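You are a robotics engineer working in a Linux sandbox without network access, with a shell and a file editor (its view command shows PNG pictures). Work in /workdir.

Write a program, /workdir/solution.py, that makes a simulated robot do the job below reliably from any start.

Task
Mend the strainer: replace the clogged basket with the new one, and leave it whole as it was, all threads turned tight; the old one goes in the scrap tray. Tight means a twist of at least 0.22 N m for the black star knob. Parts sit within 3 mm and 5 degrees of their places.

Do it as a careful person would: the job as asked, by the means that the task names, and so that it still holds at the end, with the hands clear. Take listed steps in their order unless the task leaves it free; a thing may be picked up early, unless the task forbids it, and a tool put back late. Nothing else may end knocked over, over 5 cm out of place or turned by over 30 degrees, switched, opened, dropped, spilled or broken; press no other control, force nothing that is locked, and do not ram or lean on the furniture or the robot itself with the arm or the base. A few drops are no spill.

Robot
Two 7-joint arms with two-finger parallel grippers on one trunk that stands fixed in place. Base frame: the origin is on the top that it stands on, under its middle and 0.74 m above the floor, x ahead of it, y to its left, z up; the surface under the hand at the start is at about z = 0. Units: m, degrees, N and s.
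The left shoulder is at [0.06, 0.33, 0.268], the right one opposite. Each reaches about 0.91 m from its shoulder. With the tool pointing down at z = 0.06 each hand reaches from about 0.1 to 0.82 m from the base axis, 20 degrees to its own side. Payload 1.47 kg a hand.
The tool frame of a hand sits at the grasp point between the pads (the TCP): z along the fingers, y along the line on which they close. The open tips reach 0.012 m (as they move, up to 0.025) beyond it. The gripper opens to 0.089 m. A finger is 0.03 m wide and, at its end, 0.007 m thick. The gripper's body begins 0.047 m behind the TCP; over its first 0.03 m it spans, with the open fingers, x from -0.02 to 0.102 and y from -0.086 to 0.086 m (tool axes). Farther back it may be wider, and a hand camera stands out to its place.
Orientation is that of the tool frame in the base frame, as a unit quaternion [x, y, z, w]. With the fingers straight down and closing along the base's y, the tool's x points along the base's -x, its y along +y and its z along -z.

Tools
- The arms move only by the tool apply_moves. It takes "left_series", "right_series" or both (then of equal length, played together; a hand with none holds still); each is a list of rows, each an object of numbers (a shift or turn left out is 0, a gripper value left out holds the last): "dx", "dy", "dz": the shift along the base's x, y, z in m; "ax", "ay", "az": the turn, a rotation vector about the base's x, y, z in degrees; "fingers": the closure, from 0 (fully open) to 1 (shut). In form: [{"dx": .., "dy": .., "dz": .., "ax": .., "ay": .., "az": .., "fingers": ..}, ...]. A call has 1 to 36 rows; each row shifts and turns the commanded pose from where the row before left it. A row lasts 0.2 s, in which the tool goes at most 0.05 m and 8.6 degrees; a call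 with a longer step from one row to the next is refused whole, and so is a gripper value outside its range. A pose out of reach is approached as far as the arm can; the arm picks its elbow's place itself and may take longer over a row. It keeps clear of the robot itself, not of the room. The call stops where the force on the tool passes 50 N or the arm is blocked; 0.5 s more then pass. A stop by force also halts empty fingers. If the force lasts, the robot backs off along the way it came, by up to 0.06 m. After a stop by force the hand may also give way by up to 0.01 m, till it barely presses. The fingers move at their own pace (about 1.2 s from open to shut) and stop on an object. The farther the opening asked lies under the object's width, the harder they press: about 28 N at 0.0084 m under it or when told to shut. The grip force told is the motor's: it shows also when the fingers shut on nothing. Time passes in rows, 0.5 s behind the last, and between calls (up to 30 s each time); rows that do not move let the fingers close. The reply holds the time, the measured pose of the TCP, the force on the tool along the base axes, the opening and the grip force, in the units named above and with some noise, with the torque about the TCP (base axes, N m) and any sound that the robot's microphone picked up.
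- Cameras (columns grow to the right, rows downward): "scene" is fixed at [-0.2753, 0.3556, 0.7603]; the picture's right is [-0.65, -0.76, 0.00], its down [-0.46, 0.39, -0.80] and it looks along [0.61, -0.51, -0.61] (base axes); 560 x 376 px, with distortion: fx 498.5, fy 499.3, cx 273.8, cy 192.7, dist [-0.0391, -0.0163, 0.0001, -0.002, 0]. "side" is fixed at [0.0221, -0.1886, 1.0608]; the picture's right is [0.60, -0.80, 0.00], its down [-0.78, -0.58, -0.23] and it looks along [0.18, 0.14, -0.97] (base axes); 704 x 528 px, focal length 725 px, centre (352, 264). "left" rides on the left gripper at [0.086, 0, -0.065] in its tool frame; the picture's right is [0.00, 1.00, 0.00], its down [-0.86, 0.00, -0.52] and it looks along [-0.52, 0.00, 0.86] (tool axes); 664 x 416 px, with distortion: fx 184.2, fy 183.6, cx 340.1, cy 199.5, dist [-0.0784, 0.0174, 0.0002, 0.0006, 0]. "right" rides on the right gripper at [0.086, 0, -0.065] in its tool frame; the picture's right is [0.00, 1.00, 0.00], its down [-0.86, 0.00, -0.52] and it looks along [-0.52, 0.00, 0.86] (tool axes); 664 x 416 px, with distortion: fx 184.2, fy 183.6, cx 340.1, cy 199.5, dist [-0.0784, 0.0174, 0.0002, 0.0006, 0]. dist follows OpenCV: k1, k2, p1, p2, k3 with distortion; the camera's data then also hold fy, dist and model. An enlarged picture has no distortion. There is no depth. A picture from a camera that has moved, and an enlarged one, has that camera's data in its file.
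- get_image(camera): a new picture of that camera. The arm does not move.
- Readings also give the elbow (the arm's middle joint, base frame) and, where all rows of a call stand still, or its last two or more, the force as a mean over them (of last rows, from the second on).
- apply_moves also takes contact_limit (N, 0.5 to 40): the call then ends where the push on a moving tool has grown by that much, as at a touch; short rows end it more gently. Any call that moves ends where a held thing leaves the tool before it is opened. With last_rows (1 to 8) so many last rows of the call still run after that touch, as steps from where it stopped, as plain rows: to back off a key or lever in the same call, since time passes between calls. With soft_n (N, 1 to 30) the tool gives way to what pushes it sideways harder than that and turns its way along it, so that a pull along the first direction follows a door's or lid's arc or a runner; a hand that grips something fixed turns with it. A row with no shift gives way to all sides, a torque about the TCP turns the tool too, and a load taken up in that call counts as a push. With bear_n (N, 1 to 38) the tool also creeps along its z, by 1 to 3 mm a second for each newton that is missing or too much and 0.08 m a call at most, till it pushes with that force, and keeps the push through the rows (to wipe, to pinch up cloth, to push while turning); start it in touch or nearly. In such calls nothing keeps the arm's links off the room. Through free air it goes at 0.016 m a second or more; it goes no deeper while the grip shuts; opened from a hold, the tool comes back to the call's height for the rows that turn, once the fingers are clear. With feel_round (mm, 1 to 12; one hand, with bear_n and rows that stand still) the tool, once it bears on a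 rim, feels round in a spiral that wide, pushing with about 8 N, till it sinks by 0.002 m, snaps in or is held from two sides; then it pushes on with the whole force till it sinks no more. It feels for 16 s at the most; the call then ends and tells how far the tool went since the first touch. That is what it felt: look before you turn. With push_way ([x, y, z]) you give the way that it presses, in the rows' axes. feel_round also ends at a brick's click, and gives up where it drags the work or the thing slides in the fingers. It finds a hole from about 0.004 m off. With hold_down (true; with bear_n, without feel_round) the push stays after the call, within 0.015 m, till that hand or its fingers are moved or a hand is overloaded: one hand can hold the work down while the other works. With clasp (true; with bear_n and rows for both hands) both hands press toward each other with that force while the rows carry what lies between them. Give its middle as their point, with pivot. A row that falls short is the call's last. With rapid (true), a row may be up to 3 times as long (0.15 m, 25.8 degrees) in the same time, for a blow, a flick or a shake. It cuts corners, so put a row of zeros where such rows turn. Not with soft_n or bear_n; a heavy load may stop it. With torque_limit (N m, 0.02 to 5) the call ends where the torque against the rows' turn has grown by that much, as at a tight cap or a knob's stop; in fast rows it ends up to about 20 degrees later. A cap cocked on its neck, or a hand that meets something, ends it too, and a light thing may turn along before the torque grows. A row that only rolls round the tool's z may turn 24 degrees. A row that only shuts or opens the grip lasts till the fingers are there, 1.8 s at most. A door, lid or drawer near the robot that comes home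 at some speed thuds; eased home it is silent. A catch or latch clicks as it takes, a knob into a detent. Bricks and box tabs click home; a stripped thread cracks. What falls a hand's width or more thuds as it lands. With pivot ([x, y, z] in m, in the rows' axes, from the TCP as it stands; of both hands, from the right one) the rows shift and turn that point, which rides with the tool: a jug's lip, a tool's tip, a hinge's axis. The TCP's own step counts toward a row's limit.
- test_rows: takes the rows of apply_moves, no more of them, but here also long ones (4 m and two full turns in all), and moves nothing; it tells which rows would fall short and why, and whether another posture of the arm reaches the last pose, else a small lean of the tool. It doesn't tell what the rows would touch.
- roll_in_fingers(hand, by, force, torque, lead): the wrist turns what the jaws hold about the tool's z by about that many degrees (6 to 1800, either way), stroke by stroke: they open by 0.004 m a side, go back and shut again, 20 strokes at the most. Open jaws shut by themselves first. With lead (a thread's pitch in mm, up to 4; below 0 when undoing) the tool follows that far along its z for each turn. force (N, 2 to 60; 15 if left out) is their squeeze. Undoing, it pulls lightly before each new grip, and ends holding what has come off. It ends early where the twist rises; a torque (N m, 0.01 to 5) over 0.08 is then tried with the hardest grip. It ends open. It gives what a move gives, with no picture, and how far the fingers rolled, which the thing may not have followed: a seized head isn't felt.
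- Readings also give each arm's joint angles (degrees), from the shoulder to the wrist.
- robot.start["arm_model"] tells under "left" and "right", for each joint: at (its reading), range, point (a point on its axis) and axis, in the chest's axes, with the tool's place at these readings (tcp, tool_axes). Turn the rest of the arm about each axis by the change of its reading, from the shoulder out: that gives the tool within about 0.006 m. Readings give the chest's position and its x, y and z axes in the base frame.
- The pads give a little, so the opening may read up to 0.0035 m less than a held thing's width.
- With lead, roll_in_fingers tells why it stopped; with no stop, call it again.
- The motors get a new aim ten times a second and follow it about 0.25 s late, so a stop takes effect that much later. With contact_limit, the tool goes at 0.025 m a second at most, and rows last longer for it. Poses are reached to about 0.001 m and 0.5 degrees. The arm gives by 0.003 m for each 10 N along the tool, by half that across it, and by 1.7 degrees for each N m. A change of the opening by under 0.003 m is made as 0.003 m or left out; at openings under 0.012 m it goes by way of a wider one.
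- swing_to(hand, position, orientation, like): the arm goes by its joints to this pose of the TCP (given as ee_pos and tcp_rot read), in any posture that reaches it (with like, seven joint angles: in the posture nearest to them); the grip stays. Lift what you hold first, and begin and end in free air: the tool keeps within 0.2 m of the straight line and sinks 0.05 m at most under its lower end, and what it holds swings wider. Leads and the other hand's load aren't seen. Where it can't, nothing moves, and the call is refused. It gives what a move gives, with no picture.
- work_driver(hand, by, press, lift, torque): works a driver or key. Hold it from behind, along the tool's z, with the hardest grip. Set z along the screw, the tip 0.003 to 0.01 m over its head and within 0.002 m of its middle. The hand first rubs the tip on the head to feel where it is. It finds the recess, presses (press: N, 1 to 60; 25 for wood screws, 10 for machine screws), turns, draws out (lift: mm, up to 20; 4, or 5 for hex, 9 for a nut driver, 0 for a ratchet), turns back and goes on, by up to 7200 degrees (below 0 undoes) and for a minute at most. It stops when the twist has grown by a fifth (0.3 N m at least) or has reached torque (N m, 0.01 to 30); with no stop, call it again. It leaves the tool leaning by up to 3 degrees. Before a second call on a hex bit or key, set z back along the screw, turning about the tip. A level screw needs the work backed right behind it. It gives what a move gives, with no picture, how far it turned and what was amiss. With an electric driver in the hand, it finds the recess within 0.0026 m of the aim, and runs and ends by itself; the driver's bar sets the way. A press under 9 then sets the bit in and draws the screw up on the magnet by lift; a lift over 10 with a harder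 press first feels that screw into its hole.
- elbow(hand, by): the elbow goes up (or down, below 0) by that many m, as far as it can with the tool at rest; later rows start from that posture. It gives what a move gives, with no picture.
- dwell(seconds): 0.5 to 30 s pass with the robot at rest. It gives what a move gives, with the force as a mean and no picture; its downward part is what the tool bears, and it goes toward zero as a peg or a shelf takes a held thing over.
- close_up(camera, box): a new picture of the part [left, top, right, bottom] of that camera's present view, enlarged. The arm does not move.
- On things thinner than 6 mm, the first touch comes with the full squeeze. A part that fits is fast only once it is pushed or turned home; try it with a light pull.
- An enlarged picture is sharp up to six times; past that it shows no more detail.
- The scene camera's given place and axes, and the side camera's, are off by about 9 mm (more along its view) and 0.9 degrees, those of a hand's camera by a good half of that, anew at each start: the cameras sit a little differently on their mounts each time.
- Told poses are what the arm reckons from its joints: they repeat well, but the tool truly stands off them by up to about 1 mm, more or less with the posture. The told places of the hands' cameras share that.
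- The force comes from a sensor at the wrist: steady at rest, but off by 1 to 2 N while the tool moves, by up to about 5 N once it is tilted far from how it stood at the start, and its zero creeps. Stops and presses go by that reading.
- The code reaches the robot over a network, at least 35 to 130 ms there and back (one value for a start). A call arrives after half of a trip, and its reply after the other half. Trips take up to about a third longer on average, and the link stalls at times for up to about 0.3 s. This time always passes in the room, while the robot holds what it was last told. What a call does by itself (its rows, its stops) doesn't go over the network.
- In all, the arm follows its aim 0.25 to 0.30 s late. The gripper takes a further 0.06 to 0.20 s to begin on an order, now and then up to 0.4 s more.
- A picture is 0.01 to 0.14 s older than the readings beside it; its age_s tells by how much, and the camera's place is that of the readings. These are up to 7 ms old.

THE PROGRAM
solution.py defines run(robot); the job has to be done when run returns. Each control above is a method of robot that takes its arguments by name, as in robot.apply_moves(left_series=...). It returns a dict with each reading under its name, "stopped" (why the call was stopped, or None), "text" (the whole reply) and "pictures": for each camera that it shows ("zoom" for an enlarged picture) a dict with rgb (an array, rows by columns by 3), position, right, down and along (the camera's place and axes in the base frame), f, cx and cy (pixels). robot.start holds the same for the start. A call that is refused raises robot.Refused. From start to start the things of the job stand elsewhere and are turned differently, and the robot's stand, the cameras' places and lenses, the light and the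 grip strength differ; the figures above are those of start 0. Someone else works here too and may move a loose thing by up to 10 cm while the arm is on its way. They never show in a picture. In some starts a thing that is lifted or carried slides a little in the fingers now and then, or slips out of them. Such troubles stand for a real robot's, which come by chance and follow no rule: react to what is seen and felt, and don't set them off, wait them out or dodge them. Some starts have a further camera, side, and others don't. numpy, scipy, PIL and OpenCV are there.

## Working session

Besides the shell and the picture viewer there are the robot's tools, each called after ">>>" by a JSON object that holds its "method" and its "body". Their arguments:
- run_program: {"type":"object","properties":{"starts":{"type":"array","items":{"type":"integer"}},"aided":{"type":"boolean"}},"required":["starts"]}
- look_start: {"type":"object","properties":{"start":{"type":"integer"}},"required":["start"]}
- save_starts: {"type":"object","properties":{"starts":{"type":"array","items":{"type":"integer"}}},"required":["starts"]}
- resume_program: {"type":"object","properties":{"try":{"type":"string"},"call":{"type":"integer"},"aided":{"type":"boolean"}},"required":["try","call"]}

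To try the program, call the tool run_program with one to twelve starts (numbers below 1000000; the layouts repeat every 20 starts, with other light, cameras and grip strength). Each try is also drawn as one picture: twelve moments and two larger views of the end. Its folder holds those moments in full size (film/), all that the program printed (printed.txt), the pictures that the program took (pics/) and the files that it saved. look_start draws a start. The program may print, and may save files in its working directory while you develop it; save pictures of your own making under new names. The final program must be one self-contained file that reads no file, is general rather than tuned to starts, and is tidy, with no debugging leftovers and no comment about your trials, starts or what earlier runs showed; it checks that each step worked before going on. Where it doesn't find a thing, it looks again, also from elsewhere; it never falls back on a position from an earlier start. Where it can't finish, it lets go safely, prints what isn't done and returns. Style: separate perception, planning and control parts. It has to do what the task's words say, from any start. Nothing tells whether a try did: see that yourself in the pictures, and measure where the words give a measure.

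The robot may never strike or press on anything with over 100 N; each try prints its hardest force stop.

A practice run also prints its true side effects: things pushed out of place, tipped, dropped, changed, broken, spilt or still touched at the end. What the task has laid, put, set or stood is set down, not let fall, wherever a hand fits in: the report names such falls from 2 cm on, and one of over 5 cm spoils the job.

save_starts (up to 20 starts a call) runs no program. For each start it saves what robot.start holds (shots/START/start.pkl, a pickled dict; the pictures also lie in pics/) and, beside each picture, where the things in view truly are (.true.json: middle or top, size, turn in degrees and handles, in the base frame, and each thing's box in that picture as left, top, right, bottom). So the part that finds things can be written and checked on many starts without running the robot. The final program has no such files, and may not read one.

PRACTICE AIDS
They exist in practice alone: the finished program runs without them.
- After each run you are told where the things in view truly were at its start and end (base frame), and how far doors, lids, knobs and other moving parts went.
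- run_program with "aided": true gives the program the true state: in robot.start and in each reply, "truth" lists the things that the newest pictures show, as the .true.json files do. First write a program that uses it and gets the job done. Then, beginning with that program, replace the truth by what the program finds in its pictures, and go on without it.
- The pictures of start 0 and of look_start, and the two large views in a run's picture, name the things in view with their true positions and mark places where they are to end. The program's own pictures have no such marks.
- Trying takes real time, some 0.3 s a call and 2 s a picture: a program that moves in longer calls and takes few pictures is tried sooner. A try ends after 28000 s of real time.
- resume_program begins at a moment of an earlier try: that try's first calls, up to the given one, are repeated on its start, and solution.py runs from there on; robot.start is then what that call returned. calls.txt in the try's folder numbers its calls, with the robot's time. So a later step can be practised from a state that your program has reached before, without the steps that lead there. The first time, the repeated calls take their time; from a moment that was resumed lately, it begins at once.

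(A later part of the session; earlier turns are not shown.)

```bash
cd /workdir; cat src/1_model.py src/2a_shapes.py src/2b_models.py
```

```text
"""Replace the clogged basket of the coolant strainer.

The strainer is taken apart (knobs, bar, bell, plug), the clogged basket goes in the scrap tray,
and the strainer is built up again round the new basket, as its leaflet shows.

Parts of this file: geometry and dimensions, perception, planning, control, the job.
Lengths are in m, angles in degrees, and poses in the robot's base frame unless noted.
"""
from collections import Counter
from contextlib import suppress
from dataclasses import dataclass
from functools import cache, cached_property, partial
from itertools import product

import cv2
import numpy as np
from scipy import ndimage
from scipy.spatial.transform import Rotation

# ----------------------------------------------------------------------------------------------
# Geometry
# ----------------------------------------------------------------------------------------------

UP = np.array([0.0, 0.0, 1.0])


def wrap(angle, period=360):
    return (angle + period / 2) % period - period / 2


def heading(vector):
    return np.degrees(np.arctan2(vector[1], vector[0]))


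def toward(angle):
    return np.array([np.cos(np.radians(angle)), np.sin(np.radians(angle)), 0.0])


def turn(rotation_vector):
    return Rotation.from_rotvec(rotation_vector, degrees=True).as_matrix()


def turn_between(start, end):
    return Rotation.from_matrix(end @ start.T).as_rotvec(degrees=True)


def swing(start, end):
    """The rotation vector of the smallest turn that takes one unit vector to another."""
    axis = np.cross(start, end)
    size = np.linalg.norm(axis)
    return axis * np.degrees(np.arctan2(size, start @ end)) / max(size, 1e-9)


def level_distance(a, b):
    return float(np.hypot(a[0] - b[0], a[1] - b[1]))


class Pose:
    """A rigid frame: position p and rotation matrix R."""

    def __init__(self, p=(0, 0, 0), R=None):
        self.p = np.array(p, float)
        self.R = np.eye(3) if R is None else R

    def __matmul__(self, other):
        return Pose(self.p + self.R @ other.p, self.R @ other.R)

    def __call__(self, points):
        return np.asarray(points) @ self.R.T + self.p

    def inverse(self):
        return Pose(-self.R.T @ self.p, self.R.T)

    def shifted(self, shift):
        return Pose(self.p + shift, self.R)

    def raised(self, height):
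        return self.shifted(height * UP)

    def at_height(self, z):
        return self.raised(z - self.p[2])

    @property
    def axis(self):
        return self.R[:, 2]

    @property
    def yaw(self):
        return heading(self.R[:, 0])

    @property
    def lean(self):
        return np.degrees(np.arctan2(self.R[2, 0], -self.R[2, 2]))

    @property
    def tilt(self):
        return np.degrees(np.arccos(np.clip(self.R[2, 2], -1, 1)))


def upright(position, yaw=0.0):
    return Pose(position, turn(yaw * UP))


def tool_pose(position, yaw, lean=0.0):
    """Fingers down, camera side towards yaw; a positive lean points the fingers that way too."""
    return Pose(position, turn(yaw * UP) @ turn([0, -lean, 0]) @ np.diag([1.0, -1.0, -1.0]))


# ----------------------------------------------------------------------------------------------
# Dimensions
# ----------------------------------------------------------------------------------------------

STUD_OFFSET = 0.064
STUD_TOP = 0.177
THREAD_PITCH = 0.00125
THREAD_START = 0.172
BASE_SIZE = (0.1837, 0.1095, 0.008)
TRAY_SIZE = (0.15, 0.12, 0.04)
TRAY_FLOOR = 0.004
FULL_GAP = 0.089
PAD_MIDDLE = 0.012
SHOULDERS = {'left': np.array([0.06, 0.33, 0.268]), 'right': np.array([0.06, -0.33, 0.268])}


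def finger_tip(gap):
    """How far the finger tips reach beyond the TCP at this opening."""
    return float(np.interp(gap, [0.035, 0.055, 0.072, FULL_GAP], [0.025, 0.0223, 0.0185, 0.012]))


@dataclass(frozen=True)
class Part:
    """A loose part. Its frame stands at the middle of its foot, with z along its axis.

    It is gripped at the height grip when it stands, with the finger tips over the height ledge,
    and at the height waist when it has fallen.
    """
    name: str
    kind: str
    height: float
    radius: float
    grip: float
    grip_width: float
    waist: float
    seat: tuple
    ledge: float = 0.0


KNOBS = (Part('first knob', 'knob', 0.022, 0.018, 0.0155, 0.0325, 0.015, (-STUD_OFFSET, 0, 0.164)),
         Part('second knob', 'knob', 0.022, 0.018, 0.0155, 0.0325, 0.015, (STUD_OFFSET, 0, 0.164)))
BAR = Part('clamp bar', 'bar', 0.012, 0.085, 0.015, 0.030, 0.006, (0, 0, 0.152))
BELL = Part('bell cover', 'bell', 0.108, 0.036, 0.063, 0.072, 0.055, (0, 0, 0.044))
PLUG = Part('magnet plug', 'plug', 0.035, 0.023, 0.032, 0.0156, 0.0153, (0, 0, 0.088), ledge=0.017)
OLD_BASKET = Part('clogged basket', 'old basket', 0.072, 0.023, 0.052, 0.046, 0.036, (0, 0, 0.030))
NEW_BASKET = Part('new basket', 'new basket', 0.072, 0.023, 0.052, 0.046, 0.036, (0, 0, 0.030))
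TRAY = Part('scrap tray', 'tray', TRAY_SIZE[2], 0.096, 0, 0, 0, ())

ROUND_KINDS = ('bell', 'plug', 'old basket', 'new basket')
FALLEN_TILTS = {'knob': (55, 90, 180), 'plug': (73, 131, 180), 'bell': (90,), 'old basket': (90, 180),
                'new basket': (90, 180)}


class Trouble(Exception):
    """The job can't go on."""


class Setback(Exception):
    """A step didn't work and may be tried again."""


class Lost(Setback):
    """A part isn't where it was thought to be."""

    def __init__(self, part):
        super().__init__(f'the {part.name} was not where it should be')
        self.part = part


# ----------------------------------------------------------------------------------------------
# Perception: what the things look like
# ----------------------------------------------------------------------------------------------

ANY, HOLE, BLACK, GREY, BRIGHT, SMOOTH, MESH, BROWN, RED, YELLOW, BLUE = range(11)
SAMPLE_STEP = 0.008
CIRCLE = np.array([toward(angle) for angle in range(0, 360, 10)])


def subdivide(corners):
    """Points along a polyline, with the number of the stretch that each but the last begins."""
    points, stretches = [], []
    for i, (a, b) in enumerate(zip(corners[:-1], corners[1:])):
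        count = int(np.ceil(np.linalg.norm(b - a) / SAMPLE_STEP))
        points += [a + (b - a) * k / count for k in range(count)]
        stretches += [i] * count
    return np.array(points + [corners[-1]]), np.array(stretches)


def unit(vectors):
    return vectors / np.maximum(np.linalg.norm(vectors, axis=-1, keepdims=True), 1e-12)


class Solid:
    """A convex body: an outline swept along a profile of (radius, z, colour from there on).

    It holds samples of its faces and of the edges between them, and its bounding planes.
    """

    def __init__(self, profile, at, outline=CIRCLE):
        levels, stretches = subdivide(np.array([row[:2] for row in profile]))
        grid = at(levels[:, :1, None] * outline + levels[:, 1:, None] * UP)
        beside = np.roll(grid, -1, axis=1)
        spans = np.cross(beside[1:] - grid[:-1], grid[1:] - beside[:-1]) / 2
        normals = unit(spans)
        middles = (grid[1:] + grid[:-1] + beside[1:] + beside[:-1]) / 4
        colours = np.array([profile[i][2] for i in stretches])[:, None] + np.zeros(len(outline), int)
        self.faces = np.dstack([middles, normals, colours, np.linalg.norm(spans, axis=-1)]).reshape(-1, 8)
        rings = np.dstack([(grid + beside)[1:-1] / 2, (beside - grid)[1:-1], normals[:-1], normals[1:],
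                           (colours[:-1] != colours[1:]) & (np.minimum(colours[:-1], colours[1:]) <= HOLE)])
        ribs = np.dstack([(grid[1:] + grid[:-1]) / 2, grid[1:] - grid[:-1], normals,
                          np.roll(normals, 1, axis=1), 0 * colours])
        self.edges = np.vstack([rings.reshape(-1, 13), ribs.reshape(-1, 13)])
        bend = np.sum(self.edges[:, 6:9] * self.edges[:, 9:12], axis=1)
        self.edges[bend < np.cos(np.radians(40)), 12] = 1
        self.edges = self.edges[(bend < 0.9999) | (self.edges[:, 12] > 0)]
        planes = np.dstack([normals, np.sum(normals * middles, axis=-1)]).reshape(-1, 4)
        self.planes = planes[np.unique(planes.round(5), axis=0, return_index=True)[1]]

    def hides(self, points, eye):
        """Whether the body stands between each point and the eye."""
        normals, offsets = self.planes[:, :3], self.planes[:, 3] - 2e-4
        outside = points @ normals.T - offsets
        change = normals @ eye - offsets - outside
        crossing = -outside / np.where(np.abs(change) < 1e-12, 1e-12, change)
        enters = np.where(change < 0, crossing, 0).max(axis=1)
        leaves = np.where(change >= 0, crossing, 1).min(axis=1)
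        return enters < leaves


def drum(radius, low, high, colour, at=Pose()):
    return Solid([(0, low, colour), (radius, low, colour), (radius, high, colour), (0, high)], at)


def block(length, width, low, high, colour, at=Pose()):
    corners = np.array([(1, -1, 0), (1, 1, 0), (-1, 1, 0), (-1, -1, 0), (1, -1, 0)]) * [length / 2, width / 2, 0]
    half = min(length, width) / 2
    profile = [(0, low, colour), (half, low, colour), (half, high, colour), (0, high)]
    return Solid(profile, at, subdivide(corners)[0][:-1] / half)


def ball_round(points):
    middle = (points.min(axis=0) + points.max(axis=0)) / 2
    return middle, np.linalg.norm(points - middle, axis=1).max()


class Shape:
    """A thing made of solids."""

    def __init__(self, *solids):
        self.solids = solids
        self.edges = np.vstack([solid.edges for solid in solids])
        self.faces = np.vstack([solid.faces for solid in solids])
        self.middle, self.reach = ball_round(self.edges[:, :3])
        self.centres, self.radii = map(np.array, zip(*[ball_round(solid.edges[:, :3]) for solid in solids]))

    def hides(self, points, eye):
        offsets = self.centres - eye
        near = np.sum(offsets ** 2, axis=1) - (unit(points - eye) @ offsets.T) ** 2 < (self.radii + 0.001) ** 2
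        hidden = np.zeros(len(points), bool)
        for i in np.flatnonzero(near.any(axis=0)):
            hidden[near[:, i]] |= self.solids[i].hides(points[near[:, i]], eye)
        return hidden

    def facing_edges(self, eye):
        sight = eye - self.edges[:, :3]
        one = np.sum(sight * self.edges[:, 6:9], axis=1) > 0
        other = np.sum(sight * self.edges[:, 9:12], axis=1) > 0
        return self.edges[(one != other) | (one & (self.edges[:, 12] > 0))]

    def apparent_length(self, eye):
        """The length of all the edges that the eye sees, as it sees them."""
        edges = self.facing_edges(eye)
        edges = edges[~self.hides(edges[:, :3], eye)]
        return np.linalg.norm(np.cross(edges[:, 3:6], unit(eye - edges[:, :3])), axis=1).sum()

    def visible_edges(self, eye, count):
        """About so many points, evenly spread on the edges that the eye sees, with directions."""
        edges = self.facing_edges(eye)
        chosen, within = spread(np.linalg.norm(edges[:, 3:6], axis=1) ** 0.5, 2 * count)
        points = edges[chosen, :3] + within[:, None] * edges[chosen, 3:6]
        seen = np.flatnonzero(~self.hides(points, eye))
        seen = seen[spread(np.ones(len(seen)), min(count, len(seen)))[0]]
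        return points[seen], unit(edges[chosen[seen], 3:6])

    def visible_faces(self, eye, count):
        """About so many points on the coloured faces that the eye sees, with their colours."""
        facing = np.sum(unit(eye - self.faces[:, :3]) * self.faces[:, 3:6], axis=1)
        faces = self.faces[spread(self.faces[:, 7] * facing * (facing > 0.3) * (self.faces[:, 6] > HOLE),
                                  2 * count)[0]]
        faces = faces[~self.hides(faces[:, :3], eye)]
        return faces[:, :3], faces[:, 6].astype(int)


def spread(sizes, count):
    """Even steps through a row of pieces: the piece each falls in, and where (-0.5 to 0.5)."""
    ends = np.cumsum(sizes)
    if len(ends) == 0 or ends[-1] == 0:
        return np.zeros(0, int), np.zeros(0)
    marks = (np.arange(count) + 0.5) * ends[-1] / count
    pieces = np.searchsorted(ends, marks)
    return pieces, 0.5 - (ends[pieces] - marks) / sizes[pieces]


def knob_solids(at):
    core = [(0, 0.009, BLACK), (0.01456, 0.009, BLACK), (0.01456, 0.022, BLACK), (0.00423, 0.022, HOLE), (0, 0.022)]
    hub = [(0, 0, HOLE), (0.00423, 0, BRIGHT), (0.0113, 0, BRIGHT), (0.0113, 0.009, ANY), (0, 0.009)]
    lobes = [drum(0.0055, 0.009, 0.021, BLACK, at @ Pose(0.01315 * toward(a))) for a in range(0, 360, 60)]
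    return [Solid(hub, at), Solid(core, at), *lobes]


def bar_solids(at):
    holes = [drum(0.0048, -1e-4, 0.0121, HOLE, at @ Pose([x, 0, 0])) for x in (-STUD_OFFSET, STUD_OFFSET)]
    return [block(0.1677, 0.030, 0, 0.012, YELLOW, at), *holes]


def bell_solids(at):
    body = [(0, 0, HOLE), (0.032, 0, GREY), (0.036, 0, GREY), (0.036, 0.080, GREY), (0.0336, 0.0874, ANY), (0, 0.0888)]
    return [Solid(body, at), drum(0.0131, 0.0883, 0.108, GREY, at)]


def plug_solids(at):
    handle = [(0, 0.015, RED), (0.0079, 0.015, RED), (0.0079, 0.0332, RED), (0.0073, 0.0345, RED),
              (0.0061, 0.035, RED), (0, 0.035)]
    return [drum(0.0186, 0, 0.013, BLACK, at), drum(0.0227, 0.013, 0.0177, GREY, at), Solid(handle, at)]


def basket_solids(at, wall, bottom):
    return [Solid([(0, 0, bottom), (0.023, 0, bottom), (0.023, 0.008, wall), (0.023, 0.072, ANY),
                   (0.021, 0.072, HOLE), (0, 0.072)], at)]


def base_solids():
    solids = [block(*BASE_SIZE[:2], 0, BASE_SIZE[2], BLUE), drum(0.0393, 0.008, 0.044, ANY)]
    for side in (-1, 1):
        stud = Pose([side * STUD_OFFSET, 0, 0])
        solids += [drum(0.0074, 0.008, 0.152, ANY, stud), drum(0.004, 0.152, STUD_TOP, ANY, stud),
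                   drum(0.0105, 0.039, 0.068, ANY, Pose([0, 0, 0.025], turn([90 * side, 0, 0]))),
                   *[drum(0.00575, 0.008, 0.014, ANY, Pose([side * 0.0782, y, 0])) for y in (-0.041, 0.041)]]
    return solids


SOLIDS = {'knob': knob_solids, 'bar': bar_solids, 'bell': bell_solids, 'plug': plug_solids,
          'old basket': partial(basket_solids, wall=BROWN, bottom=BROWN),
          'new basket': partial(basket_solids, wall=MESH, bottom=SMOOTH)}

# A thing's telling colour, the height at which it shows, and how far off it may be seen in a search.
MARKS = {'knob': (BLACK, 0.015, 0.02), 'bar': (YELLOW, 0.006, 0.012), 'bell': (GREY, 0.09, 0.03),
         'plug': (RED, 0.02, 0.03), 'old basket': (BROWN, 0.04, 0.02), 'new basket': (MESH, 0.06, 0.025),
         'tray': (RED, 0.02, 0.002), 'strainer': (YELLOW, 0.164, 0.012)}


@cache
def shape_of(kind):
    if kind == 'tray':
        return Shape(block(*TRAY_SIZE[:2], 0, TRAY_SIZE[2], RED))
    if kind == 'tray walls':
        length, width, height = TRAY_SIZE
        return Shape(block(length, width, -0.001, TRAY_FLOOR, RED),
                     *[block(0.006, span, 0, height, RED, upright((across / 2 - 0.003) * toward(angle), angle))
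                       for angle, (across, span) in zip(range(0, 360, 90), [(length, width), (width, length)] * 2)])
    if kind == 'strainer':
        return Shape(base_solids()[0], bar_solids(Pose(BAR.seat))[0], drum(0.036, 0.008, 0.13, ANY),
                     *[drum(0.017, 0.173, 0.186, BLACK, Pose(knob.seat * (1 - UP))) for knob in KNOBS])
    return Shape(*SOLIDS[kind](Pose()))


@cache
def strainer_shape(parts):
    """The strainer's base with these parts in their seats."""
    return Shape(*base_solids(), *[solid for part in parts for solid in SOLIDS[part.kind](Pose(part.seat))])


@cache
def hand_shape(gap):
    tip = finger_tip(gap)
    solids = [block(0.06, 0.19, -0.11, -0.044, ANY)]
    for side in (-1, 1):
        solids += [block(0.033, 0.013, -0.03, tip + 0.002, ANY, Pose([0, side * (gap / 2 + 0.006), 0])),
                   block(0.036, 0.04, -0.05, tip - 0.035, ANY, Pose([0, side * (gap / 2 + 0.022), 0]))]
    return Shape(*solids)
```

```bash
cd /workdir; cat src/2c_views.py src/2d_find.py
```

```text
# ----------------------------------------------------------------------------------------------
# Perception: pictures, and matching shapes to them
# ----------------------------------------------------------------------------------------------

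EDGE_NOISE = 0.0015


def ramp(value, low, high):
    return np.clip((value - low) / (high - low), 0, 1)


class Lens:
    """What is known of a hand camera: the error of its mount, and the table's colour in it."""

    def __init__(self):
        self.mount = Pose()
        self.table_colour = None


class View:
    """A picture from a hand camera, with the hand as it stood in it."""

    def __init__(self, picture, lens, tool, gap, shrink=1.0):
        self.source = (picture, lens, tool, gap)
        self.lens, self.tool = lens, tool
        self.hand = hand_shape(round(gap, 3))
        axes = np.column_stack([picture['right'], picture['down'], picture['along']])
        self.told = Pose(picture['position'], Rotation.from_matrix(axes).as_matrix())
        full = np.asarray(picture['rgb'], np.float32)
        self.size = np.round(np.array(full.shape[1::-1]) / shrink).astype(int)
        self.rgb = cv2.resize(full, self.size, interpolation=cv2.INTER_AREA)
        scale = self.size / np.array(full.shape[1::-1])
        self.focal = np.array([picture['f'], picture.get('fy', picture['f'])]) * scale
        self.centre = np.array([picture['cx'], picture['cy']]) * scale - 0.5
        self.distortion = picture.get('dist', np.zeros(5))

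    @property
    def camera(self):
        return self.told @ self.lens.mount

    def coarse(self, point, resolution):
        """The same view with pixels of at least that size (m) at the point."""
        return View(*self.source, shrink=max(1.0, resolution / self.pixel_size(point)))

    def pixel_size(self, point):
        return max(self.camera.inverse()(point)[2], 0.02) / self.focal[0]

    def project(self, points, camera=None):
        local = (camera or self.camera).inverse()(points)
        depth = np.maximum(local[..., 2], 1e-3)
        x, y = local[..., 0] / depth, local[..., 1] / depth
        k1, k2, p1, p2, k3 = self.distortion
        r2 = np.minimum(x * x + y * y, 6.0)
        gain = 1 + r2 * (k1 + r2 * (k2 + r2 * k3))
        bent = [x * gain + 2 * p1 * x * y + p2 * (r2 + 2 * x * x),
                y * gain + p1 * (r2 + 2 * y * y) + 2 * p2 * x * y]
        return np.stack(bent, axis=-1) * self.focal + self.centre

    def inside(self, pixels):
        return np.all((pixels >= 1) & (pixels <= self.size - 2), axis=-1)

    def read(self, image, pixels, *layer):
        """The image's values at these pixels; zero outside it."""
        u, v = np.moveaxis(np.clip(np.rint(pixels), 0, self.size - 1).astype(int), -1, 0)
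        return image[(v, u) + layer] * self.inside(pixels)

    def shows(self, points, others=()):
        """Whether each point is in the picture and hidden neither by the hand nor by others."""
        clear = self.inside(self.project(points))
        for shape, pose in [(self.hand, self.tool), *others]:
            into = pose.inverse()
            clear &= ~shape.hides(into(points), into(self.camera.p))
        return clear

    @cached_property
    def tones(self):
        """Logarithmic colour, in which an edge counts alike in light and in shade."""
        return np.log(cv2.GaussianBlur(self.rgb, (0, 0), 0.7) + 15)

    @cached_property
    def slopes(self):
        """The strength of the edge at each pixel, and its doubled direction scaled by that."""
        gx, gy = (cv2.Sobel(self.tones, cv2.CV_32F, *order) / 8 for order in ((1, 0), (0, 1)))
        xx, yy, xy = (np.mean(pair, axis=2) for pair in (gx * gx, gy * gy, gx * gy))
        return np.dstack([xx + yy, xx - yy, 2 * xy])

    @cached_property
    def grain(self):
        return max(np.sqrt(np.percentile(self.slopes[..., 0], 30)), 0.002)

    @cached_property
    def edge_field(self):
        return cv2.GaussianBlur(self.slopes[..., 1:] / (self.slopes[..., :1] + (3 * self.grain) ** 2), (0, 0), 0.8)

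    @cached_property
    def shades(self):
        """Colour relative to the table's."""
        table = self.lens.table_colour
        if table is None:
            table = np.median(self.rgb[:self.size[1] // 2], axis=(0, 1))
        return (cv2.GaussianBlur(self.rgb, (0, 0), 0.8) + 4) / (table + 4)

    @cached_property
    def colours(self):
        """For each colour, from 0 to 1, how well each pixel agrees with it."""
        r, g, b = np.moveaxis(self.shades, -1, 0)
        plain = ramp(self.shades.max(axis=2) / self.shades.min(axis=2), 1.55, 1.25)
        rough = np.sqrt(cv2.GaussianBlur(self.slopes[..., 0], (0, 0), 1.5)) / self.grain
        maps = {ANY: np.ones_like(r),
                HOLE: np.ones_like(r),
                BLACK: ramp((r + g + b) / 3, 0.8, 0.6) * ramp(b / r, 1.7, 1.4),
                GREY: plain * ramp(g, 0.3, 0.5),
                BRIGHT: plain * ramp(g, 0.5, 0.8),
                SMOOTH: ramp(rough, 8, 3),
                MESH: plain * ramp(rough, 1.5, 3.5),
                BROWN: ramp(r / b, 1.05, 1.3) * ramp(g, 0.95, 0.75),
                RED: ramp(r / g, 1.25, 1.6),
                YELLOW: ramp(g / b, 1.3, 1.8) * ramp(r / g, 1.6, 1.35),
                BLUE: ramp(b / r, 1.2, 1.5)}
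        return np.dstack([maps[colour] for colour in sorted(maps)])


def edge_samples(shape, pose, view, others, count):
    """The shape's edge points in sight (its own frame), and their normals in the picture."""
    points, directions = shape.visible_edges(pose.inverse()(view.camera.p), count)
    clear = view.shows(pose(points), others)
    points, directions = points[clear], directions[clear]
    along = unit(view.project(pose(points + 1e-4 * directions)) - view.project(pose(points)))
    return points, along[:, ::-1] * [1, -1]


def likeness(shape, pose, view, shifts, others=(), count=80):
    """How well the picture shows the shape at each shift from the pose: about 0 to 1."""
    points, normals = edge_samples(shape, pose, view, others, count)
    if len(points) < count / 4:
        return np.zeros(len(shifts))
    pixels = view.project(pose(points) + shifts[:, None])
    agreement = (view.read(view.edge_field, pixels, 0) * (normals[:, 0] ** 2 - normals[:, 1] ** 2)
                 + view.read(view.edge_field, pixels, 1) * 2 * normals[:, 0] * normals[:, 1])
    edges = agreement.sum(axis=1) / max(len(points), 0.6 * count)
    spots, colours = shape.visible_faces(pose.inverse()(view.camera.p), count // 3)
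    clear = view.shows(pose(spots), others)
    if not clear.any():
        return edges / 2
    pixels = view.project(pose(spots[clear]) + shifts[:, None])
    return edges * view.read(view.colours, pixels, colours[clear]).mean(axis=1)


def nearest_edges(view, pixels, normals, span):
    """Along each normal, the offset of the best edge within the span (pixels), and its weight."""
    steps = np.arange(-np.ceil(span) - 2, np.ceil(span) + 2.1, 0.5)
    lines = pixels[:, None] + steps[:, None] * normals[:, None]
    tones = 0
    for side in (-1.5, 0, 1.5):
        spots = (lines + side * normals[:, None, ::-1] * [1, -1]).astype(np.float32)
        tones = tones + cv2.remap(view.tones, spots, None, cv2.INTER_LINEAR, borderMode=cv2.BORDER_REPLICATE) / 3
    slope = np.sqrt(np.mean((tones[:, 2:] - tones[:, :-2]) ** 2, axis=2))
    before, here, after = slope[:, :-2], slope[:, 1:-1], slope[:, 2:]
    strength = here ** 2 / (here ** 2 + (3 * view.grain) ** 2)
    merit = (here >= before) * (here > after) * strength * here ** 0.3 * np.exp(-(steps[2:-2] / span) ** 2)
    best = (np.arange(len(pixels)), merit.argmax(axis=1))
    peak = 0.25 * (after - before)[best] / np.maximum((2 * here - before - after)[best], 1e-9)
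    return steps[2:-2][best[1]] + np.clip(peak, -0.25, 0.25), strength[best] * (merit[best] > 0)


def nudged(pose, change, centre=(0, 0, 0)):
    """The pose shifted by change[:3] and turned by change[3:] about a point, all in its own frame."""
    rotation = turn(change[3:])
    return pose @ Pose(change[:3] + centre - rotation @ centre, rotation)


def fit_edges(shape, views, posed, doubts, spans, others=(), count=240):
    """Finds the unknowns with which the shape's edges fall on those of the pictures.

    posed(unknowns, view) gives the poses of the shape and of the camera. The unknowns are
    expected to be zero within doubts. The edges are sought within the spans (m), one after another.
    """
    scaled = np.zeros(len(doubts))
    for span in spans:
        matches = []
        for view in views:
            pose, camera = posed(scaled * doubts, view)
            apparent = view.camera @ camera.inverse() @ pose
            points, normals = edge_samples(shape, apparent, view, others, count)
            if len(points):
                size = view.pixel_size(apparent(shape.middle))
                pixels = view.project(apparent(points))
                offsets, weights = nearest_edges(view, pixels, normals, max(span / size, 1.5))
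                matches.append((view, points, normals, pixels + offsets[:, None] * normals, weights, size))
        if not matches:
            break

        def misses(values):
            rows = []
            for view, points, normals, targets, _, size in matches:
                pose, camera = posed(values * doubts, view)
                rows.append(size * np.sum((view.project(pose(points), camera) - targets) * normals, axis=1))
            return np.concatenate(rows)

        for _ in range(3):
            miss = misses(scaled)
            slope = np.column_stack([misses(scaled + 1e-2 * step) - miss for step in np.eye(len(doubts))]) / 1e-2
            weights = np.concatenate([match[4] for match in matches]) / (1 + (2.5 * miss / span) ** 2) / EDGE_NOISE ** 2
            scaled -= np.linalg.solve(slope.T @ (slope * weights[:, None]) + np.eye(len(doubts)),
                                      slope.T @ (weights * miss) + scaled)
    return scaled * doubts


# ----------------------------------------------------------------------------------------------
# Perception: the table, and finding things on it
# ----------------------------------------------------------------------------------------------

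LEAST_PATCH = 0.0008


def lattice(*axes):
    return np.stack(np.meshgrid(*axes, indexing='ij'), axis=-1).reshape(-1, len(axes)).astype(float)


def steps(reach, step):
    count = round(reach / step)
    return np.arange(-count, count + 1) * step


def ring_round(site):
    return np.array([site.p + radius * toward(a) for radius in (0.13, 0.17, 0.21) for a in range(0, 360, 6)])


def warmth(colours):
    return np.log((colours[..., 0] + 1e-3) / (colours[..., 2] + 1e-3))


def table_colour(views, site):
    """The colour that the table round the strainer has in these views of one camera.

    The leaflet's card may be nearly as grey, but is warmer.
    """
    ring = ring_round(site)
    samples = np.vstack([view.read(view.rgb, view.project(ring[view.shows(ring)])[:, None], np.arange(3))
                         for view in views])
    if not len(samples):
        return None
    warmths = warmth(samples)
    typical = max(warmths, key=lambda value: np.sum(np.abs(warmths - value) < 0.025) * (1 - 4 * value))
    alike = samples[np.abs(warmths - typical) < 0.03]
    return np.median(alike[:, 1]) * alike.sum(axis=0) / alike[:, 1].sum()


def table_pixels(view, seeds):
    """The pixels of bare table: smooth grey that hangs together with that at the seeds."""
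    brightness = view.shades.mean(axis=2)
    smooth = view.slopes[..., 0] < np.maximum(3.2 * view.grain, 0.014) ** 2
    plain = (view.shades.max(axis=2) < 1.16 * view.shades.min(axis=2)) & (cv2.blur(warmth(view.shades), (5, 5)) < 0.04)
    alike = (smooth & plain & (brightness > 0.45) & (brightness < 1.4)).astype(np.uint8)
    _, regions = cv2.connectedComponents(cv2.morphologyEx(alike, cv2.MORPH_OPEN, np.ones((4, 4))), connectivity=4)
    hits = np.bincount(view.read(regions, view.project(seeds[view.shows(seeds)])), minlength=1)
    table = [region for region in np.flatnonzero(hits >= 4)
             if region and 0.7 < np.median(brightness[regions == region]) < 1.2]
    return cv2.morphologyEx(np.isin(regions, table).astype(np.uint8), cv2.MORPH_CLOSE, np.ones((7, 7))) > 0


class Ground:
    """An upper bound on the height of whatever stands on the table, apart from the known things.

    Space through which a camera saw the table is empty, and so is all above it.
    The tool poses on the way to which the hand met something are kept as bumps.
    """
    CELL = 0.005
    CORNER = np.array([-0.35, -0.85])
    SIZE = (300, 340)
    LEVELS = np.arange(20) * 0.014

    def __init__(self, views, site, known):
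        spots = self.CORNER + lattice(*[np.arange(0, n, 2) + 1 for n in self.SIZE]) * self.CELL
        points = np.dstack([spots[:, None].repeat(len(self.LEVELS), 1), self.LEVELS + np.zeros((len(spots), 1))])
        empty = np.any([view.read(table_pixels(view, ring_round(site)), view.project(points)) for view in views], axis=0)
        heights = np.cumprod(~empty, axis=1).sum(axis=1) * self.LEVELS[1]
        self.height = np.kron(heights.reshape(self.SIZE[0] // 2, -1), np.ones((2, 2)))
        self.bumps = []
        self.clear(known)

    def bare_from(self, spots, eye):
        """Whether the table was bare at each spot, with nothing standing between it and the eye."""
        rays = spots[:, None] + np.linspace(0, 0.9, 24)[:, None] * (eye - spots)[:, None]
        return np.all(self.height[self.cells(rays)] <= rays[..., 2], axis=1)

    def clear(self, known):
        covered = ndimage.binary_fill_holes(self.relief(known) > 0)
        self.height[ndimage.distance_transform_edt(~covered) * self.CELL < 0.025] = 0
        self.height = ndimage.grey_opening(self.height, 5)

    def block(self, shape, pose):
        self.height = np.maximum(self.height, self.relief([(shape, pose)]))

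    def cells(self, points):
        index = np.floor((np.asarray(points)[..., :2] - self.CORNER) / self.CELL).astype(int)
        return tuple(np.moveaxis(np.clip(index, 0, np.array(self.SIZE) - 1), -1, 0))

    def relief(self, things):
        """The height map of these (shape, pose) pairs alone."""
        relief = np.zeros(self.SIZE)
        for shape, pose in things:
            for solid in shape.solids:
                points = pose(solid.edges[:, :3])
                hull = cv2.convexHull(np.column_stack(self.cells(points)[::-1]).astype(np.int32))
                relief = np.maximum(relief, cv2.fillConvexPoly(np.zeros(self.SIZE), hull, points[:, 2].max()))
        return relief


def resting(shape, rotation):
    """The pose in which the shape, so turned, lies on the table with its middle over the origin."""
    position = -rotation @ shape.middle
    position[2] = -(shape.edges[:, :3] @ rotation[2]).min()
    return Pose(position, rotation)


@cache
def rests(kind, step, fallen):
    """The ways in which a thing stands on the table, and if asked those in which it lies after a fall."""
    shape = shape_of(kind)
    period = {'knob': 60, 'bar': 180, 'tray': 180, 'strainer': 180}.get(kind, 10)
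    return [resting(shape, turn(yaw * UP) @ turn([0, tilt, 0]) @ turn(30 * UP * (0 < tilt < 180)))
            for tilt in (0, *FALLEN_TILTS.get(kind, ()) * fallen)
            for yaw in (range(0, 360, step) if tilt % 180 else range(0, period, 10))]


def search_resolution(shape):
    return float(np.clip(shape.reach / 18, 0.0012, 0.004))


def best_fit(fits):
    return max(fits, key=lambda fit: fit[0])


def best_first(fits):
    return sorted(fits, key=lambda fit: -fit[0])


def best_of(shape, pose, views, shifts, others, count=80):
    """The best mean likeness in the views among these shifts, and the pose that has it."""
    scores = np.mean([likeness(shape, pose, view, shifts, others, count) for view in views], axis=0)
    return scores.max(), pose.shifted(shifts[scores.argmax()])


def best_shift(shape, pose, views, reach, others=()):
    step = 1.6 * search_resolution(shape)
    return best_of(shape, pose, views, lattice(steps(reach, step), steps(reach, step), [0]), others)


def promising(kind, marks, view):
    """Whether the picture has the thing's telling colour at each of these points."""
    colour = MARKS[kind][0]
    marked = view.colours[..., colour] > 0.4
    if colour in (GREY, MESH):
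        marked &= view.slopes[..., 0] > (3 * view.grain) ** 2
    distance = ndimage.distance_transform_edt(~ndimage.binary_opening(marked, np.ones((2, 2))))
    depth = view.camera.inverse()(marks)[:, 2]
    return view.read(distance, view.project(marks)) * depth / view.focal[0] < MARKS[kind][2]


def distinct(shape, found, count):
    """The best few of these (likeness, pose) pairs that differ from one another."""
    kept = []
    for _, pose in best_first(found)[:200]:
        if len(kept) < count and all(level_distance(pose(shape.middle), other(shape.middle)) > 0.02
                                     or pose.axis @ other.axis < 0.9 for other in kept):
            kept.append(pose)
    return kept


def candidates(kind, views, centre, reach, others=()):
    """Where the pictures may show the thing standing on the table: (likeness, pose), the best first."""
    shape = shape_of(kind)
    cells = centre * (1 - UP) + lattice(steps(reach, 0.03), steps(reach, 0.03), [0])
    cells = cells[np.linalg.norm(cells[:, :2] - centre[:2], axis=1) < reach + 0.02]
    marks = cells + MARKS[kind][1] * UP
    shown = np.array([view.shows(marks, others) for view in views])
    views = [view.coarse(view.camera.p * (1 - UP) + marks[0] * UP, search_resolution(shape)) for view in views]
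    votes = shown & np.array([promising(kind, marks, view) for view in views])
    votes &= 2 * votes.sum(axis=0) >= shown.sum(axis=0)
    nearness = np.array([1 / np.linalg.norm(marks - view.camera.p, axis=1) for view in views]) * votes
    found = [best_shift(shape, pose.shifted(cells[i]), [views[k]], 0.016, others)
             for i in range(len(cells)) for k in np.argsort(-nearness[:, i])[:2] if votes[k, i]
             for pose in rests(kind, 10, fallen=False)]
    ranked = []
    for pose in distinct(shape, found, 10):
        scores = [best_shift(shape, pose, [view], 0.008, others)[0] for view in views
                  if view.shows(pose(shape.middle)[None], others)[0]]
        ranked.append((sum(scores) / (len(scores) + 0.2), pose))
    return best_first(ranked)


def newcomers(view, ground, known, centre, reach):
    """The spots where the picture shows many sharp edges though the table was bare, the plainest first."""
    offsets, eye = steps(reach, ground.CELL), view.camera.p
    spots = centre * (1 - UP) + lattice(offsets, offsets, [0])
    bare = (ground.bare_from(spots, eye) & view.shows(spots, known)).reshape(len(offsets), -1)
    pixel = view.camera.inverse()(spots)[:, 2] / view.focal[0] * np.linalg.norm(eye - spots, axis=1) / eye[2]
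    clear = ndimage.distance_transform_edt(bare).ravel() * ground.CELL > 0.004 + 3 * pixel
    slopes = view.read(ndimage.maximum_filter(view.slopes[..., 0], 3), view.project(spots))
    sharp = clear * ramp(np.sqrt(slopes), 0.035, 0.08) * ground.CELL ** 2
    labels, count = ndimage.label(ndimage.binary_dilation(sharp.reshape(bare.shape) > 0, iterations=3))
    patches = sorted((sharp * (labels.ravel() == label) for label in range(1, count + 1)), key=np.sum, reverse=True)
    return [patch @ spots / patch.sum() for patch in patches if patch.sum() > LEAST_PATCH]


def calibrate(views, site, parts):
    """Sets the mount of the camera that took these views; gives the strainer's likeness and pose."""
    shape, lens = strainer_shape(parts), views[0].lens
    coarse = [view.coarse(site(shape.middle), 0.0015) for view in views]
    shifts = lattice(*[steps(0.021, 0.003)] * 3)
    trials = [(turned, [likeness(shape, turned, view, shifts, count=120) for view in coarse])
              for turned in (site @ upright([0, 0, 0], yaw) for yaw in steps(10, 2.5))]
    site, scores = max(trials, key=lambda trial: np.max(trial[1], axis=1).sum())
    seen = shifts[np.argmax(scores, axis=1)]
    causes = np.vstack([np.column_stack([np.eye(3)[:, :2], -view.camera.R]) for view in views])
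    guess = np.linalg.lstsq(causes, seen.ravel(), rcond=0.05)[0]
    site, lens.mount = site.shifted([guess[0], guess[1], 0]), lens.mount @ Pose(guess[2:])

    def moved(unknowns):
        return site @ upright([unknowns[6], unknowns[7], 0], unknowns[8])

    unknowns = fit_edges(shape, views, lambda values, view: (moved(values), nudged(view.camera, values[:6])),
                         np.array([0.004] * 3 + [0.5] * 3 + [0.004, 0.004, 4]),
                         (0.005, 0.004, 0.003, 0.002, 0.0015, 0.001, 0.001), count=500)
    lens.mount = nudged(lens.mount, unknowns[:6])
    site = moved(unknowns)
    return np.mean([likeness(shape, site, view, np.zeros((1, 3)), count=200) for view in views]), site
```

```bash
cd /workdir; cat src/2e_measure.py src/4_control.py
```

```text
# ----------------------------------------------------------------------------------------------
# Perception: measuring a thing from near by
# ----------------------------------------------------------------------------------------------

FIT_SPANS = (0.003, 0.002, 0.0015, 0.001, 0.001)


def fitted(shape, pose, views, frame, doubts, others):
    """The likeness and the pose after a fit in which the thing may shift and turn in a frame."""
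    def moved(change):
        return nudged(frame, change) @ frame.inverse() @ pose

    change = fit_edges(shape, views, lambda values, view: (moved(values), view.camera), np.array(doubts),
                       FIT_SPANS, others)
    return best_of(shape, moved(change), [view.coarse(frame.p, 0.0005) for view in views], np.zeros((1, 3)), others, 300)


def measure_resting(kind, pose, views, others, reach, askew=False):
    """The likeness and the true pose of a thing that lies about as posed; if asked, it may sit askew."""
    shape = shape_of(kind)
    frame = Pose(pose(shape.middle))
    level = pose.tilt < 5 or pose.tilt > 175
    yaws = [0] if level and kind in ROUND_KINDS else steps(30 if level else 12, 6)
    coarse = [view.coarse(frame.p, search_resolution(shape) * 0.7) for view in views]
    pose = best_fit(best_shift(shape, frame @ upright(0 * UP, yaw) @ frame.inverse() @ pose, coarse, reach, others)
                    for yaw in yaws)[1]
    shifts = lattice(steps(reach, 0.0008), steps(reach, 0.0008), [0])
    pose = best_of(shape, pose, [view.coarse(frame.p, 0.0008) for view in views], shifts, others, 400)[1]
    rise, tilt = (0.003, 6) if askew else (3e-4, 0.01) if level else (0.001, 4)
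    return fitted(shape, pose, views, Pose(pose(shape.middle)), [0.004, 0.004, rise, tilt, tilt, 6], others)


def identify(kind, spot, reach, views, others):
    """The likeness and the pose of a thing that stands or lies within reach of a spot on its floor.

    Of poses that fit alike, the one that accounts for more of the edges is taken.
    """
    shape = shape_of(kind)

    def merit(fit):
        return (fit[0] - 0.25) * sum(shape.apparent_length(fit[1].inverse()(view.camera.p)) for view in views)

    coarse = [view.coarse(spot, search_resolution(shape) * 0.7) for view in views]
    found = [best_shift(shape, pose.shifted(spot), coarse, reach, others) for pose in rests(kind, 15, fallen=True)]
    return max((measure_resting(kind, pose, views, others, shape.reach / 4) for pose in distinct(shape, found, 5)),
               key=merit)


def identify_seated(kind, seat, views, others):
    """The likeness and the pose of a part that has fallen back into its seat, or nearly."""
    fits = [measure_resting(kind, seat, views, others, 0.002)]
    if fits[0][0] < 0.5:
        fits += [measure_resting(kind, seat.raised(height), views, others, 0.012, askew=True)
                 for height in (0, 0.007, 0.014, 0.024)]
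    return best_fit(fits)


def measure_held(kind, held, view, others):
    """The likeness and the true pose (tool frame) of a thing that may have slid in the fingers.

    Of the poses that fit about equally well, the one that has slid and tipped the least is taken.
    """
    shape, tool = shape_of(kind), view.tool
    frame = tool @ Pose([0, 0, PAD_MIDDLE])
    coarse = view.coarse(tool.p, 0.0007)
    slides = lattice([0], [0], np.arange(-0.02, 0.008, 0.0007))
    fits = []
    for pitches, shifts, spare, weight in (([0], np.zeros((1, 3)), 1, 1.0), ([0], slides, 1, 0.95),
                                           (steps(18, 3), slides, 6, 0.85)):
        trials = []
        for pitch, spin in product(pitches, steps(30, 10)[1:] if kind == 'knob' else [0]):
            pose = nudged(frame, np.array([0, 0, 0, 0, pitch, 0])) @ frame.inverse() @ tool @ held @ upright(0 * UP, spin)
            scores = likeness(shape, pose, coarse, shifts, others, 160) * (1 - abs(pitch) / 150)
            trials.append((scores.max(), pose.shifted(shifts[scores.argmax()])))
        doubts = [0.001, 5e-4, 0.002, 0.3, 0.4 * spare, 3 if kind == 'knob' else 0.5]
        score, pose = fitted(shape, best_fit(trials)[1], [view], frame, doubts, others)
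        fits.append((weight * score, score, tool.inverse() @ pose))
    return best_fit(fits)[1:]


class Scene:
    """What is known of the workplace: the strainer's site, the parts' poses and the ground.

    felt_home holds the parts that the hand has felt go all the way down into their seats.
    """

    def __init__(self, site):
        self.ground = None
        self.poses, self.felt_home = {}, set()
        self.set_site(site)

    def set_site(self, site):
        self.site = site
        self.poses.update({part: self.seat(part) for part in (OLD_BASKET, PLUG, BELL, BAR, *KNOBS)})

    def seat(self, part):
        return self.site @ Pose(part.seat)

    def seated(self, part):
        pose, seat = self.poses[part], self.seat(part)
        return level_distance(pose.p, seat.p) < 0.0045 and abs(pose.p[2] - seat.p[2]) < 0.0025 and pose.tilt < 4

    def on_strainer(self, part):
        x, y, z = self.site.inverse()(self.poses[part].p)
        return abs(x) < 0.1 and abs(y) < 0.06 and z > 0.025 and self.poses[part].tilt < 20

    def showing(self):
        """The parts that are to be seen on the strainer."""
        mounted = [part for part in self.poses if self.on_strainer(part)]
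        return tuple(part for part in mounted if BELL not in mounted or part in (BELL, BAR, *KNOBS))

    def things(self, *but, strainer=True):
        """(shape, pose) pairs of all that is known, but for these parts."""
        parts = [part for part in self.poses if part not in but and (strainer or not self.on_strainer(part))]
        return [(strainer_shape(()), self.site)] * strainer + [
            (shape_of('tray walls' if part is TRAY else part.kind), self.poses[part]) for part in parts]

    def over_tray(self, points, margin=0.0):
        offsets = np.abs(self.poses[TRAY].inverse()(points)[..., :2])
        return np.all(offsets < np.array(TRAY_SIZE[:2]) / 2 + margin, axis=-1)

    def hiding_places(self):
        """(spot, reach) for the floors other than the table's on which a part may have landed."""
        return [(self.site(BASE_SIZE[2] * UP), BASE_SIZE[0] / 2)] + [
            (pose(TRAY_FLOOR * UP), TRAY_SIZE[0] / 2) for part, pose in self.poses.items() if part is TRAY]


# ----------------------------------------------------------------------------------------------
# Control: one arm with its gripper and camera
# ----------------------------------------------------------------------------------------------

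MAX_ROWS = 36
FREE_STEP, CARRY_STEP, FEEL_STEP = 0.03, 0.02, 0.004
TURN_STEP, ROLL_STEP = 8.2, 24
ROLLING_GAP = 0.046
STILL = {}


def rows_along(poses, step, turn_step=TURN_STEP):
    """Rows that lead through the poses at an even pace."""
    changes = np.array([np.r_[b.p - a.p, turn_between(a.R, b.R)] for a, b in zip(poses, poses[1:])])
    spans = np.maximum(np.linalg.norm(changes[:, :3], axis=1) / step, np.linalg.norm(changes[:, 3:], axis=1) / turn_step)
    ends = np.cumsum(spans + 1e-9)
    rows, before = [], poses[0]
    for mark in np.linspace(0, ends[-1], int(ends[-1]) + 2)[1:]:
        i = min(np.searchsorted(ends, mark), len(ends) - 1)
        change = changes[i] * (1 - (ends[i] - mark) / (spans[i] + 1e-9))
        pose = Pose(poses[i].p + change[:3], turn(change[3:]) @ poses[i].R)
        values = np.r_[pose.p - before.p, turn_between(before.R, pose.R)]
        rows.append(dict(zip(('dx', 'dy', 'dz', 'ax', 'ay', 'az'), values.tolist())))
        before = pose
    return rows


def roll_rows(angle, rise=0.0):
    count = max(1, int(np.ceil(abs(angle) / ROLL_STEP)))
    return [{'az': float(angle / count), 'dz': float(rise / count)}] * count


def fingers_row(gap):
    return {'fingers': float(np.clip(1 - gap / FULL_GAP, 0, 1))}


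class Arm:
    def __init__(self, robot, side):
        self.robot, self.side, self.reply = robot, side, robot.start
        self.lens, self.calibrated = Lens(), False
        self.first_view = self.as_view(robot.start['pictures'][side])
        self.load = self.held = None

    def reading(self, name):
        return np.array(self.reply[f'{self.side}_{name}'], float)

    @property
    def tool(self):
        return Pose(self.reading('ee_pos'), Rotation.from_quat(self.reading('tcp_rot')).as_matrix())

    @property
    def gap(self):
        return float(self.reading('finger_gap'))

    @property
    def contorted(self):
        return contorted(self.side, self.tool, self.reading('joint angles'), self.reading('elbow'))

    def as_view(self, picture):
        return View(picture, self.lens, self.tool, self.gap)

    def view(self):
        return self.as_view(self.robot.get_image(camera=self.side)['pictures'][self.side])

    def zoom(self, points, margin):
        """An enlarged picture of the points with a margin (m) round them."""
        sample = self.first_view
        pixels = sample.project(points, self.tool @ sample.tool.inverse() @ sample.camera)
        low, high = np.clip(pixels.min(axis=0), 0, sample.size), np.clip(pixels.max(axis=0), 0, sample.size)
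        pad = margin * sample.focal[0] / np.linalg.norm(points.mean(axis=0) - self.tool(0.08 * toward(0) - 0.06 * UP))
        half = sample.size / 2 * np.clip(((high - low + 2 * pad) / sample.size).max(), 1 / 6, 1)
        middle = np.clip((low + high) / 2, half, sample.size - half)
        box = np.rint(np.r_[middle - half, middle + half]).astype(int).tolist()
        return self.as_view(self.robot.close_up(camera=self.side, box=box)['pictures']['zoom'])

    def play(self, rows, **limits):
        """Runs the rows, and tells whether one of the limits given ended them."""
        for first in range(0, len(rows), MAX_ROWS):
            self.reply = self.robot.apply_moves(**{f'{self.side}_series': rows[first:first + MAX_ROWS]}, **limits)
            stop = self.reply['stopped'] or ''
            if self.load and ('left the tool' in stop or self.gap < 0.005):
                raise Lost(self.load)
            if limits and stop:
                return True
            if stop or 'out of reach' in self.reply['text']:
                raise Setback(stop or 'a pose was out of reach')
        return False

    def reaches(self, poses):
        """Whether the arm could go through these poses."""
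        rows = next(rows for rows in (rows_along([self.tool, *poses], 0.03 * k, 12 * k) for k in range(1, 20))
                    if len(rows) <= MAX_ROWS)
        try:
            return 'would fall short' not in self.robot.test_rows(**{f'{self.side}_series': rows})['text']
        except self.robot.Refused:
            return False

    def follow(self, legs, gap=None):
        """Goes through each list of poses in turn; the fingers take up the gap after the first."""
        rows, start = [], self.tool
        for leg in legs:
            rows += rows_along([start, *leg], CARRY_STEP if self.load else FREE_STEP)
            rows.append(STILL if gap is None else fingers_row(gap))
            start = leg[-1]
        self.play(rows)
        for _ in range(2):
            tool = self.tool
            if np.linalg.norm(start.p - tool.p) > 4e-4 or np.linalg.norm(turn_between(tool.R, start.R)) > 0.3:
                self.play(rows_along([tool, start], CARRY_STEP))

    def feel_to(self, pose, force):
        """Goes slowly to the pose, and tells whether a touch ended the move."""
        return self.play(rows_along([self.tool, pose], FEEL_STEP), contact_limit=force)

    def feel_round(self):
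        """Bears lightly on the rim that the load has met, and circles till it sinks in."""
        self.play([STILL, STILL], bear_n=6, feel_round=2.5)

    def set_gap(self, gap):
        self.play([fingers_row(gap)])

    def regrip(self, angle, position):
        """Lets go of a knob, rolls back round it by the angle and grips it again at the position."""
        pose = tool_pose(position, self.tool.yaw + angle)
        self.play([fingers_row(ROLLING_GAP), *roll_rows(angle)])
        self.play([*rows_along([self.tool, pose], FEEL_STEP), STILL, fingers_row(0)])

    def release(self, gap):
        self.load = self.held = None
        self.set_gap(gap)

    def swing(self, pose, joints):
        try:
            self.reply = self.robot.swing_to(hand=self.side, position=pose.p.tolist(), like=joints,
                                             orientation=Rotation.from_matrix(pose.R).as_quat().tolist())
        except self.robot.Refused as refusal:
            raise Setback(f'the {self.side} arm could not swing: {refusal}') from refusal

    def swing_home(self):
        self.swing(home_pose(self.side), [0, -20, 0, 120, 0, 80, 0])

    def swing_to_rest(self):
        """Stands the arm upright over its shoulder, out of the other's way."""
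        self.swing(tool_pose(SHOULDERS[self.side] + [0.111, 0, 0.897], 0, 155), [0, -10, 0, 35, 0, 0, 0])
```

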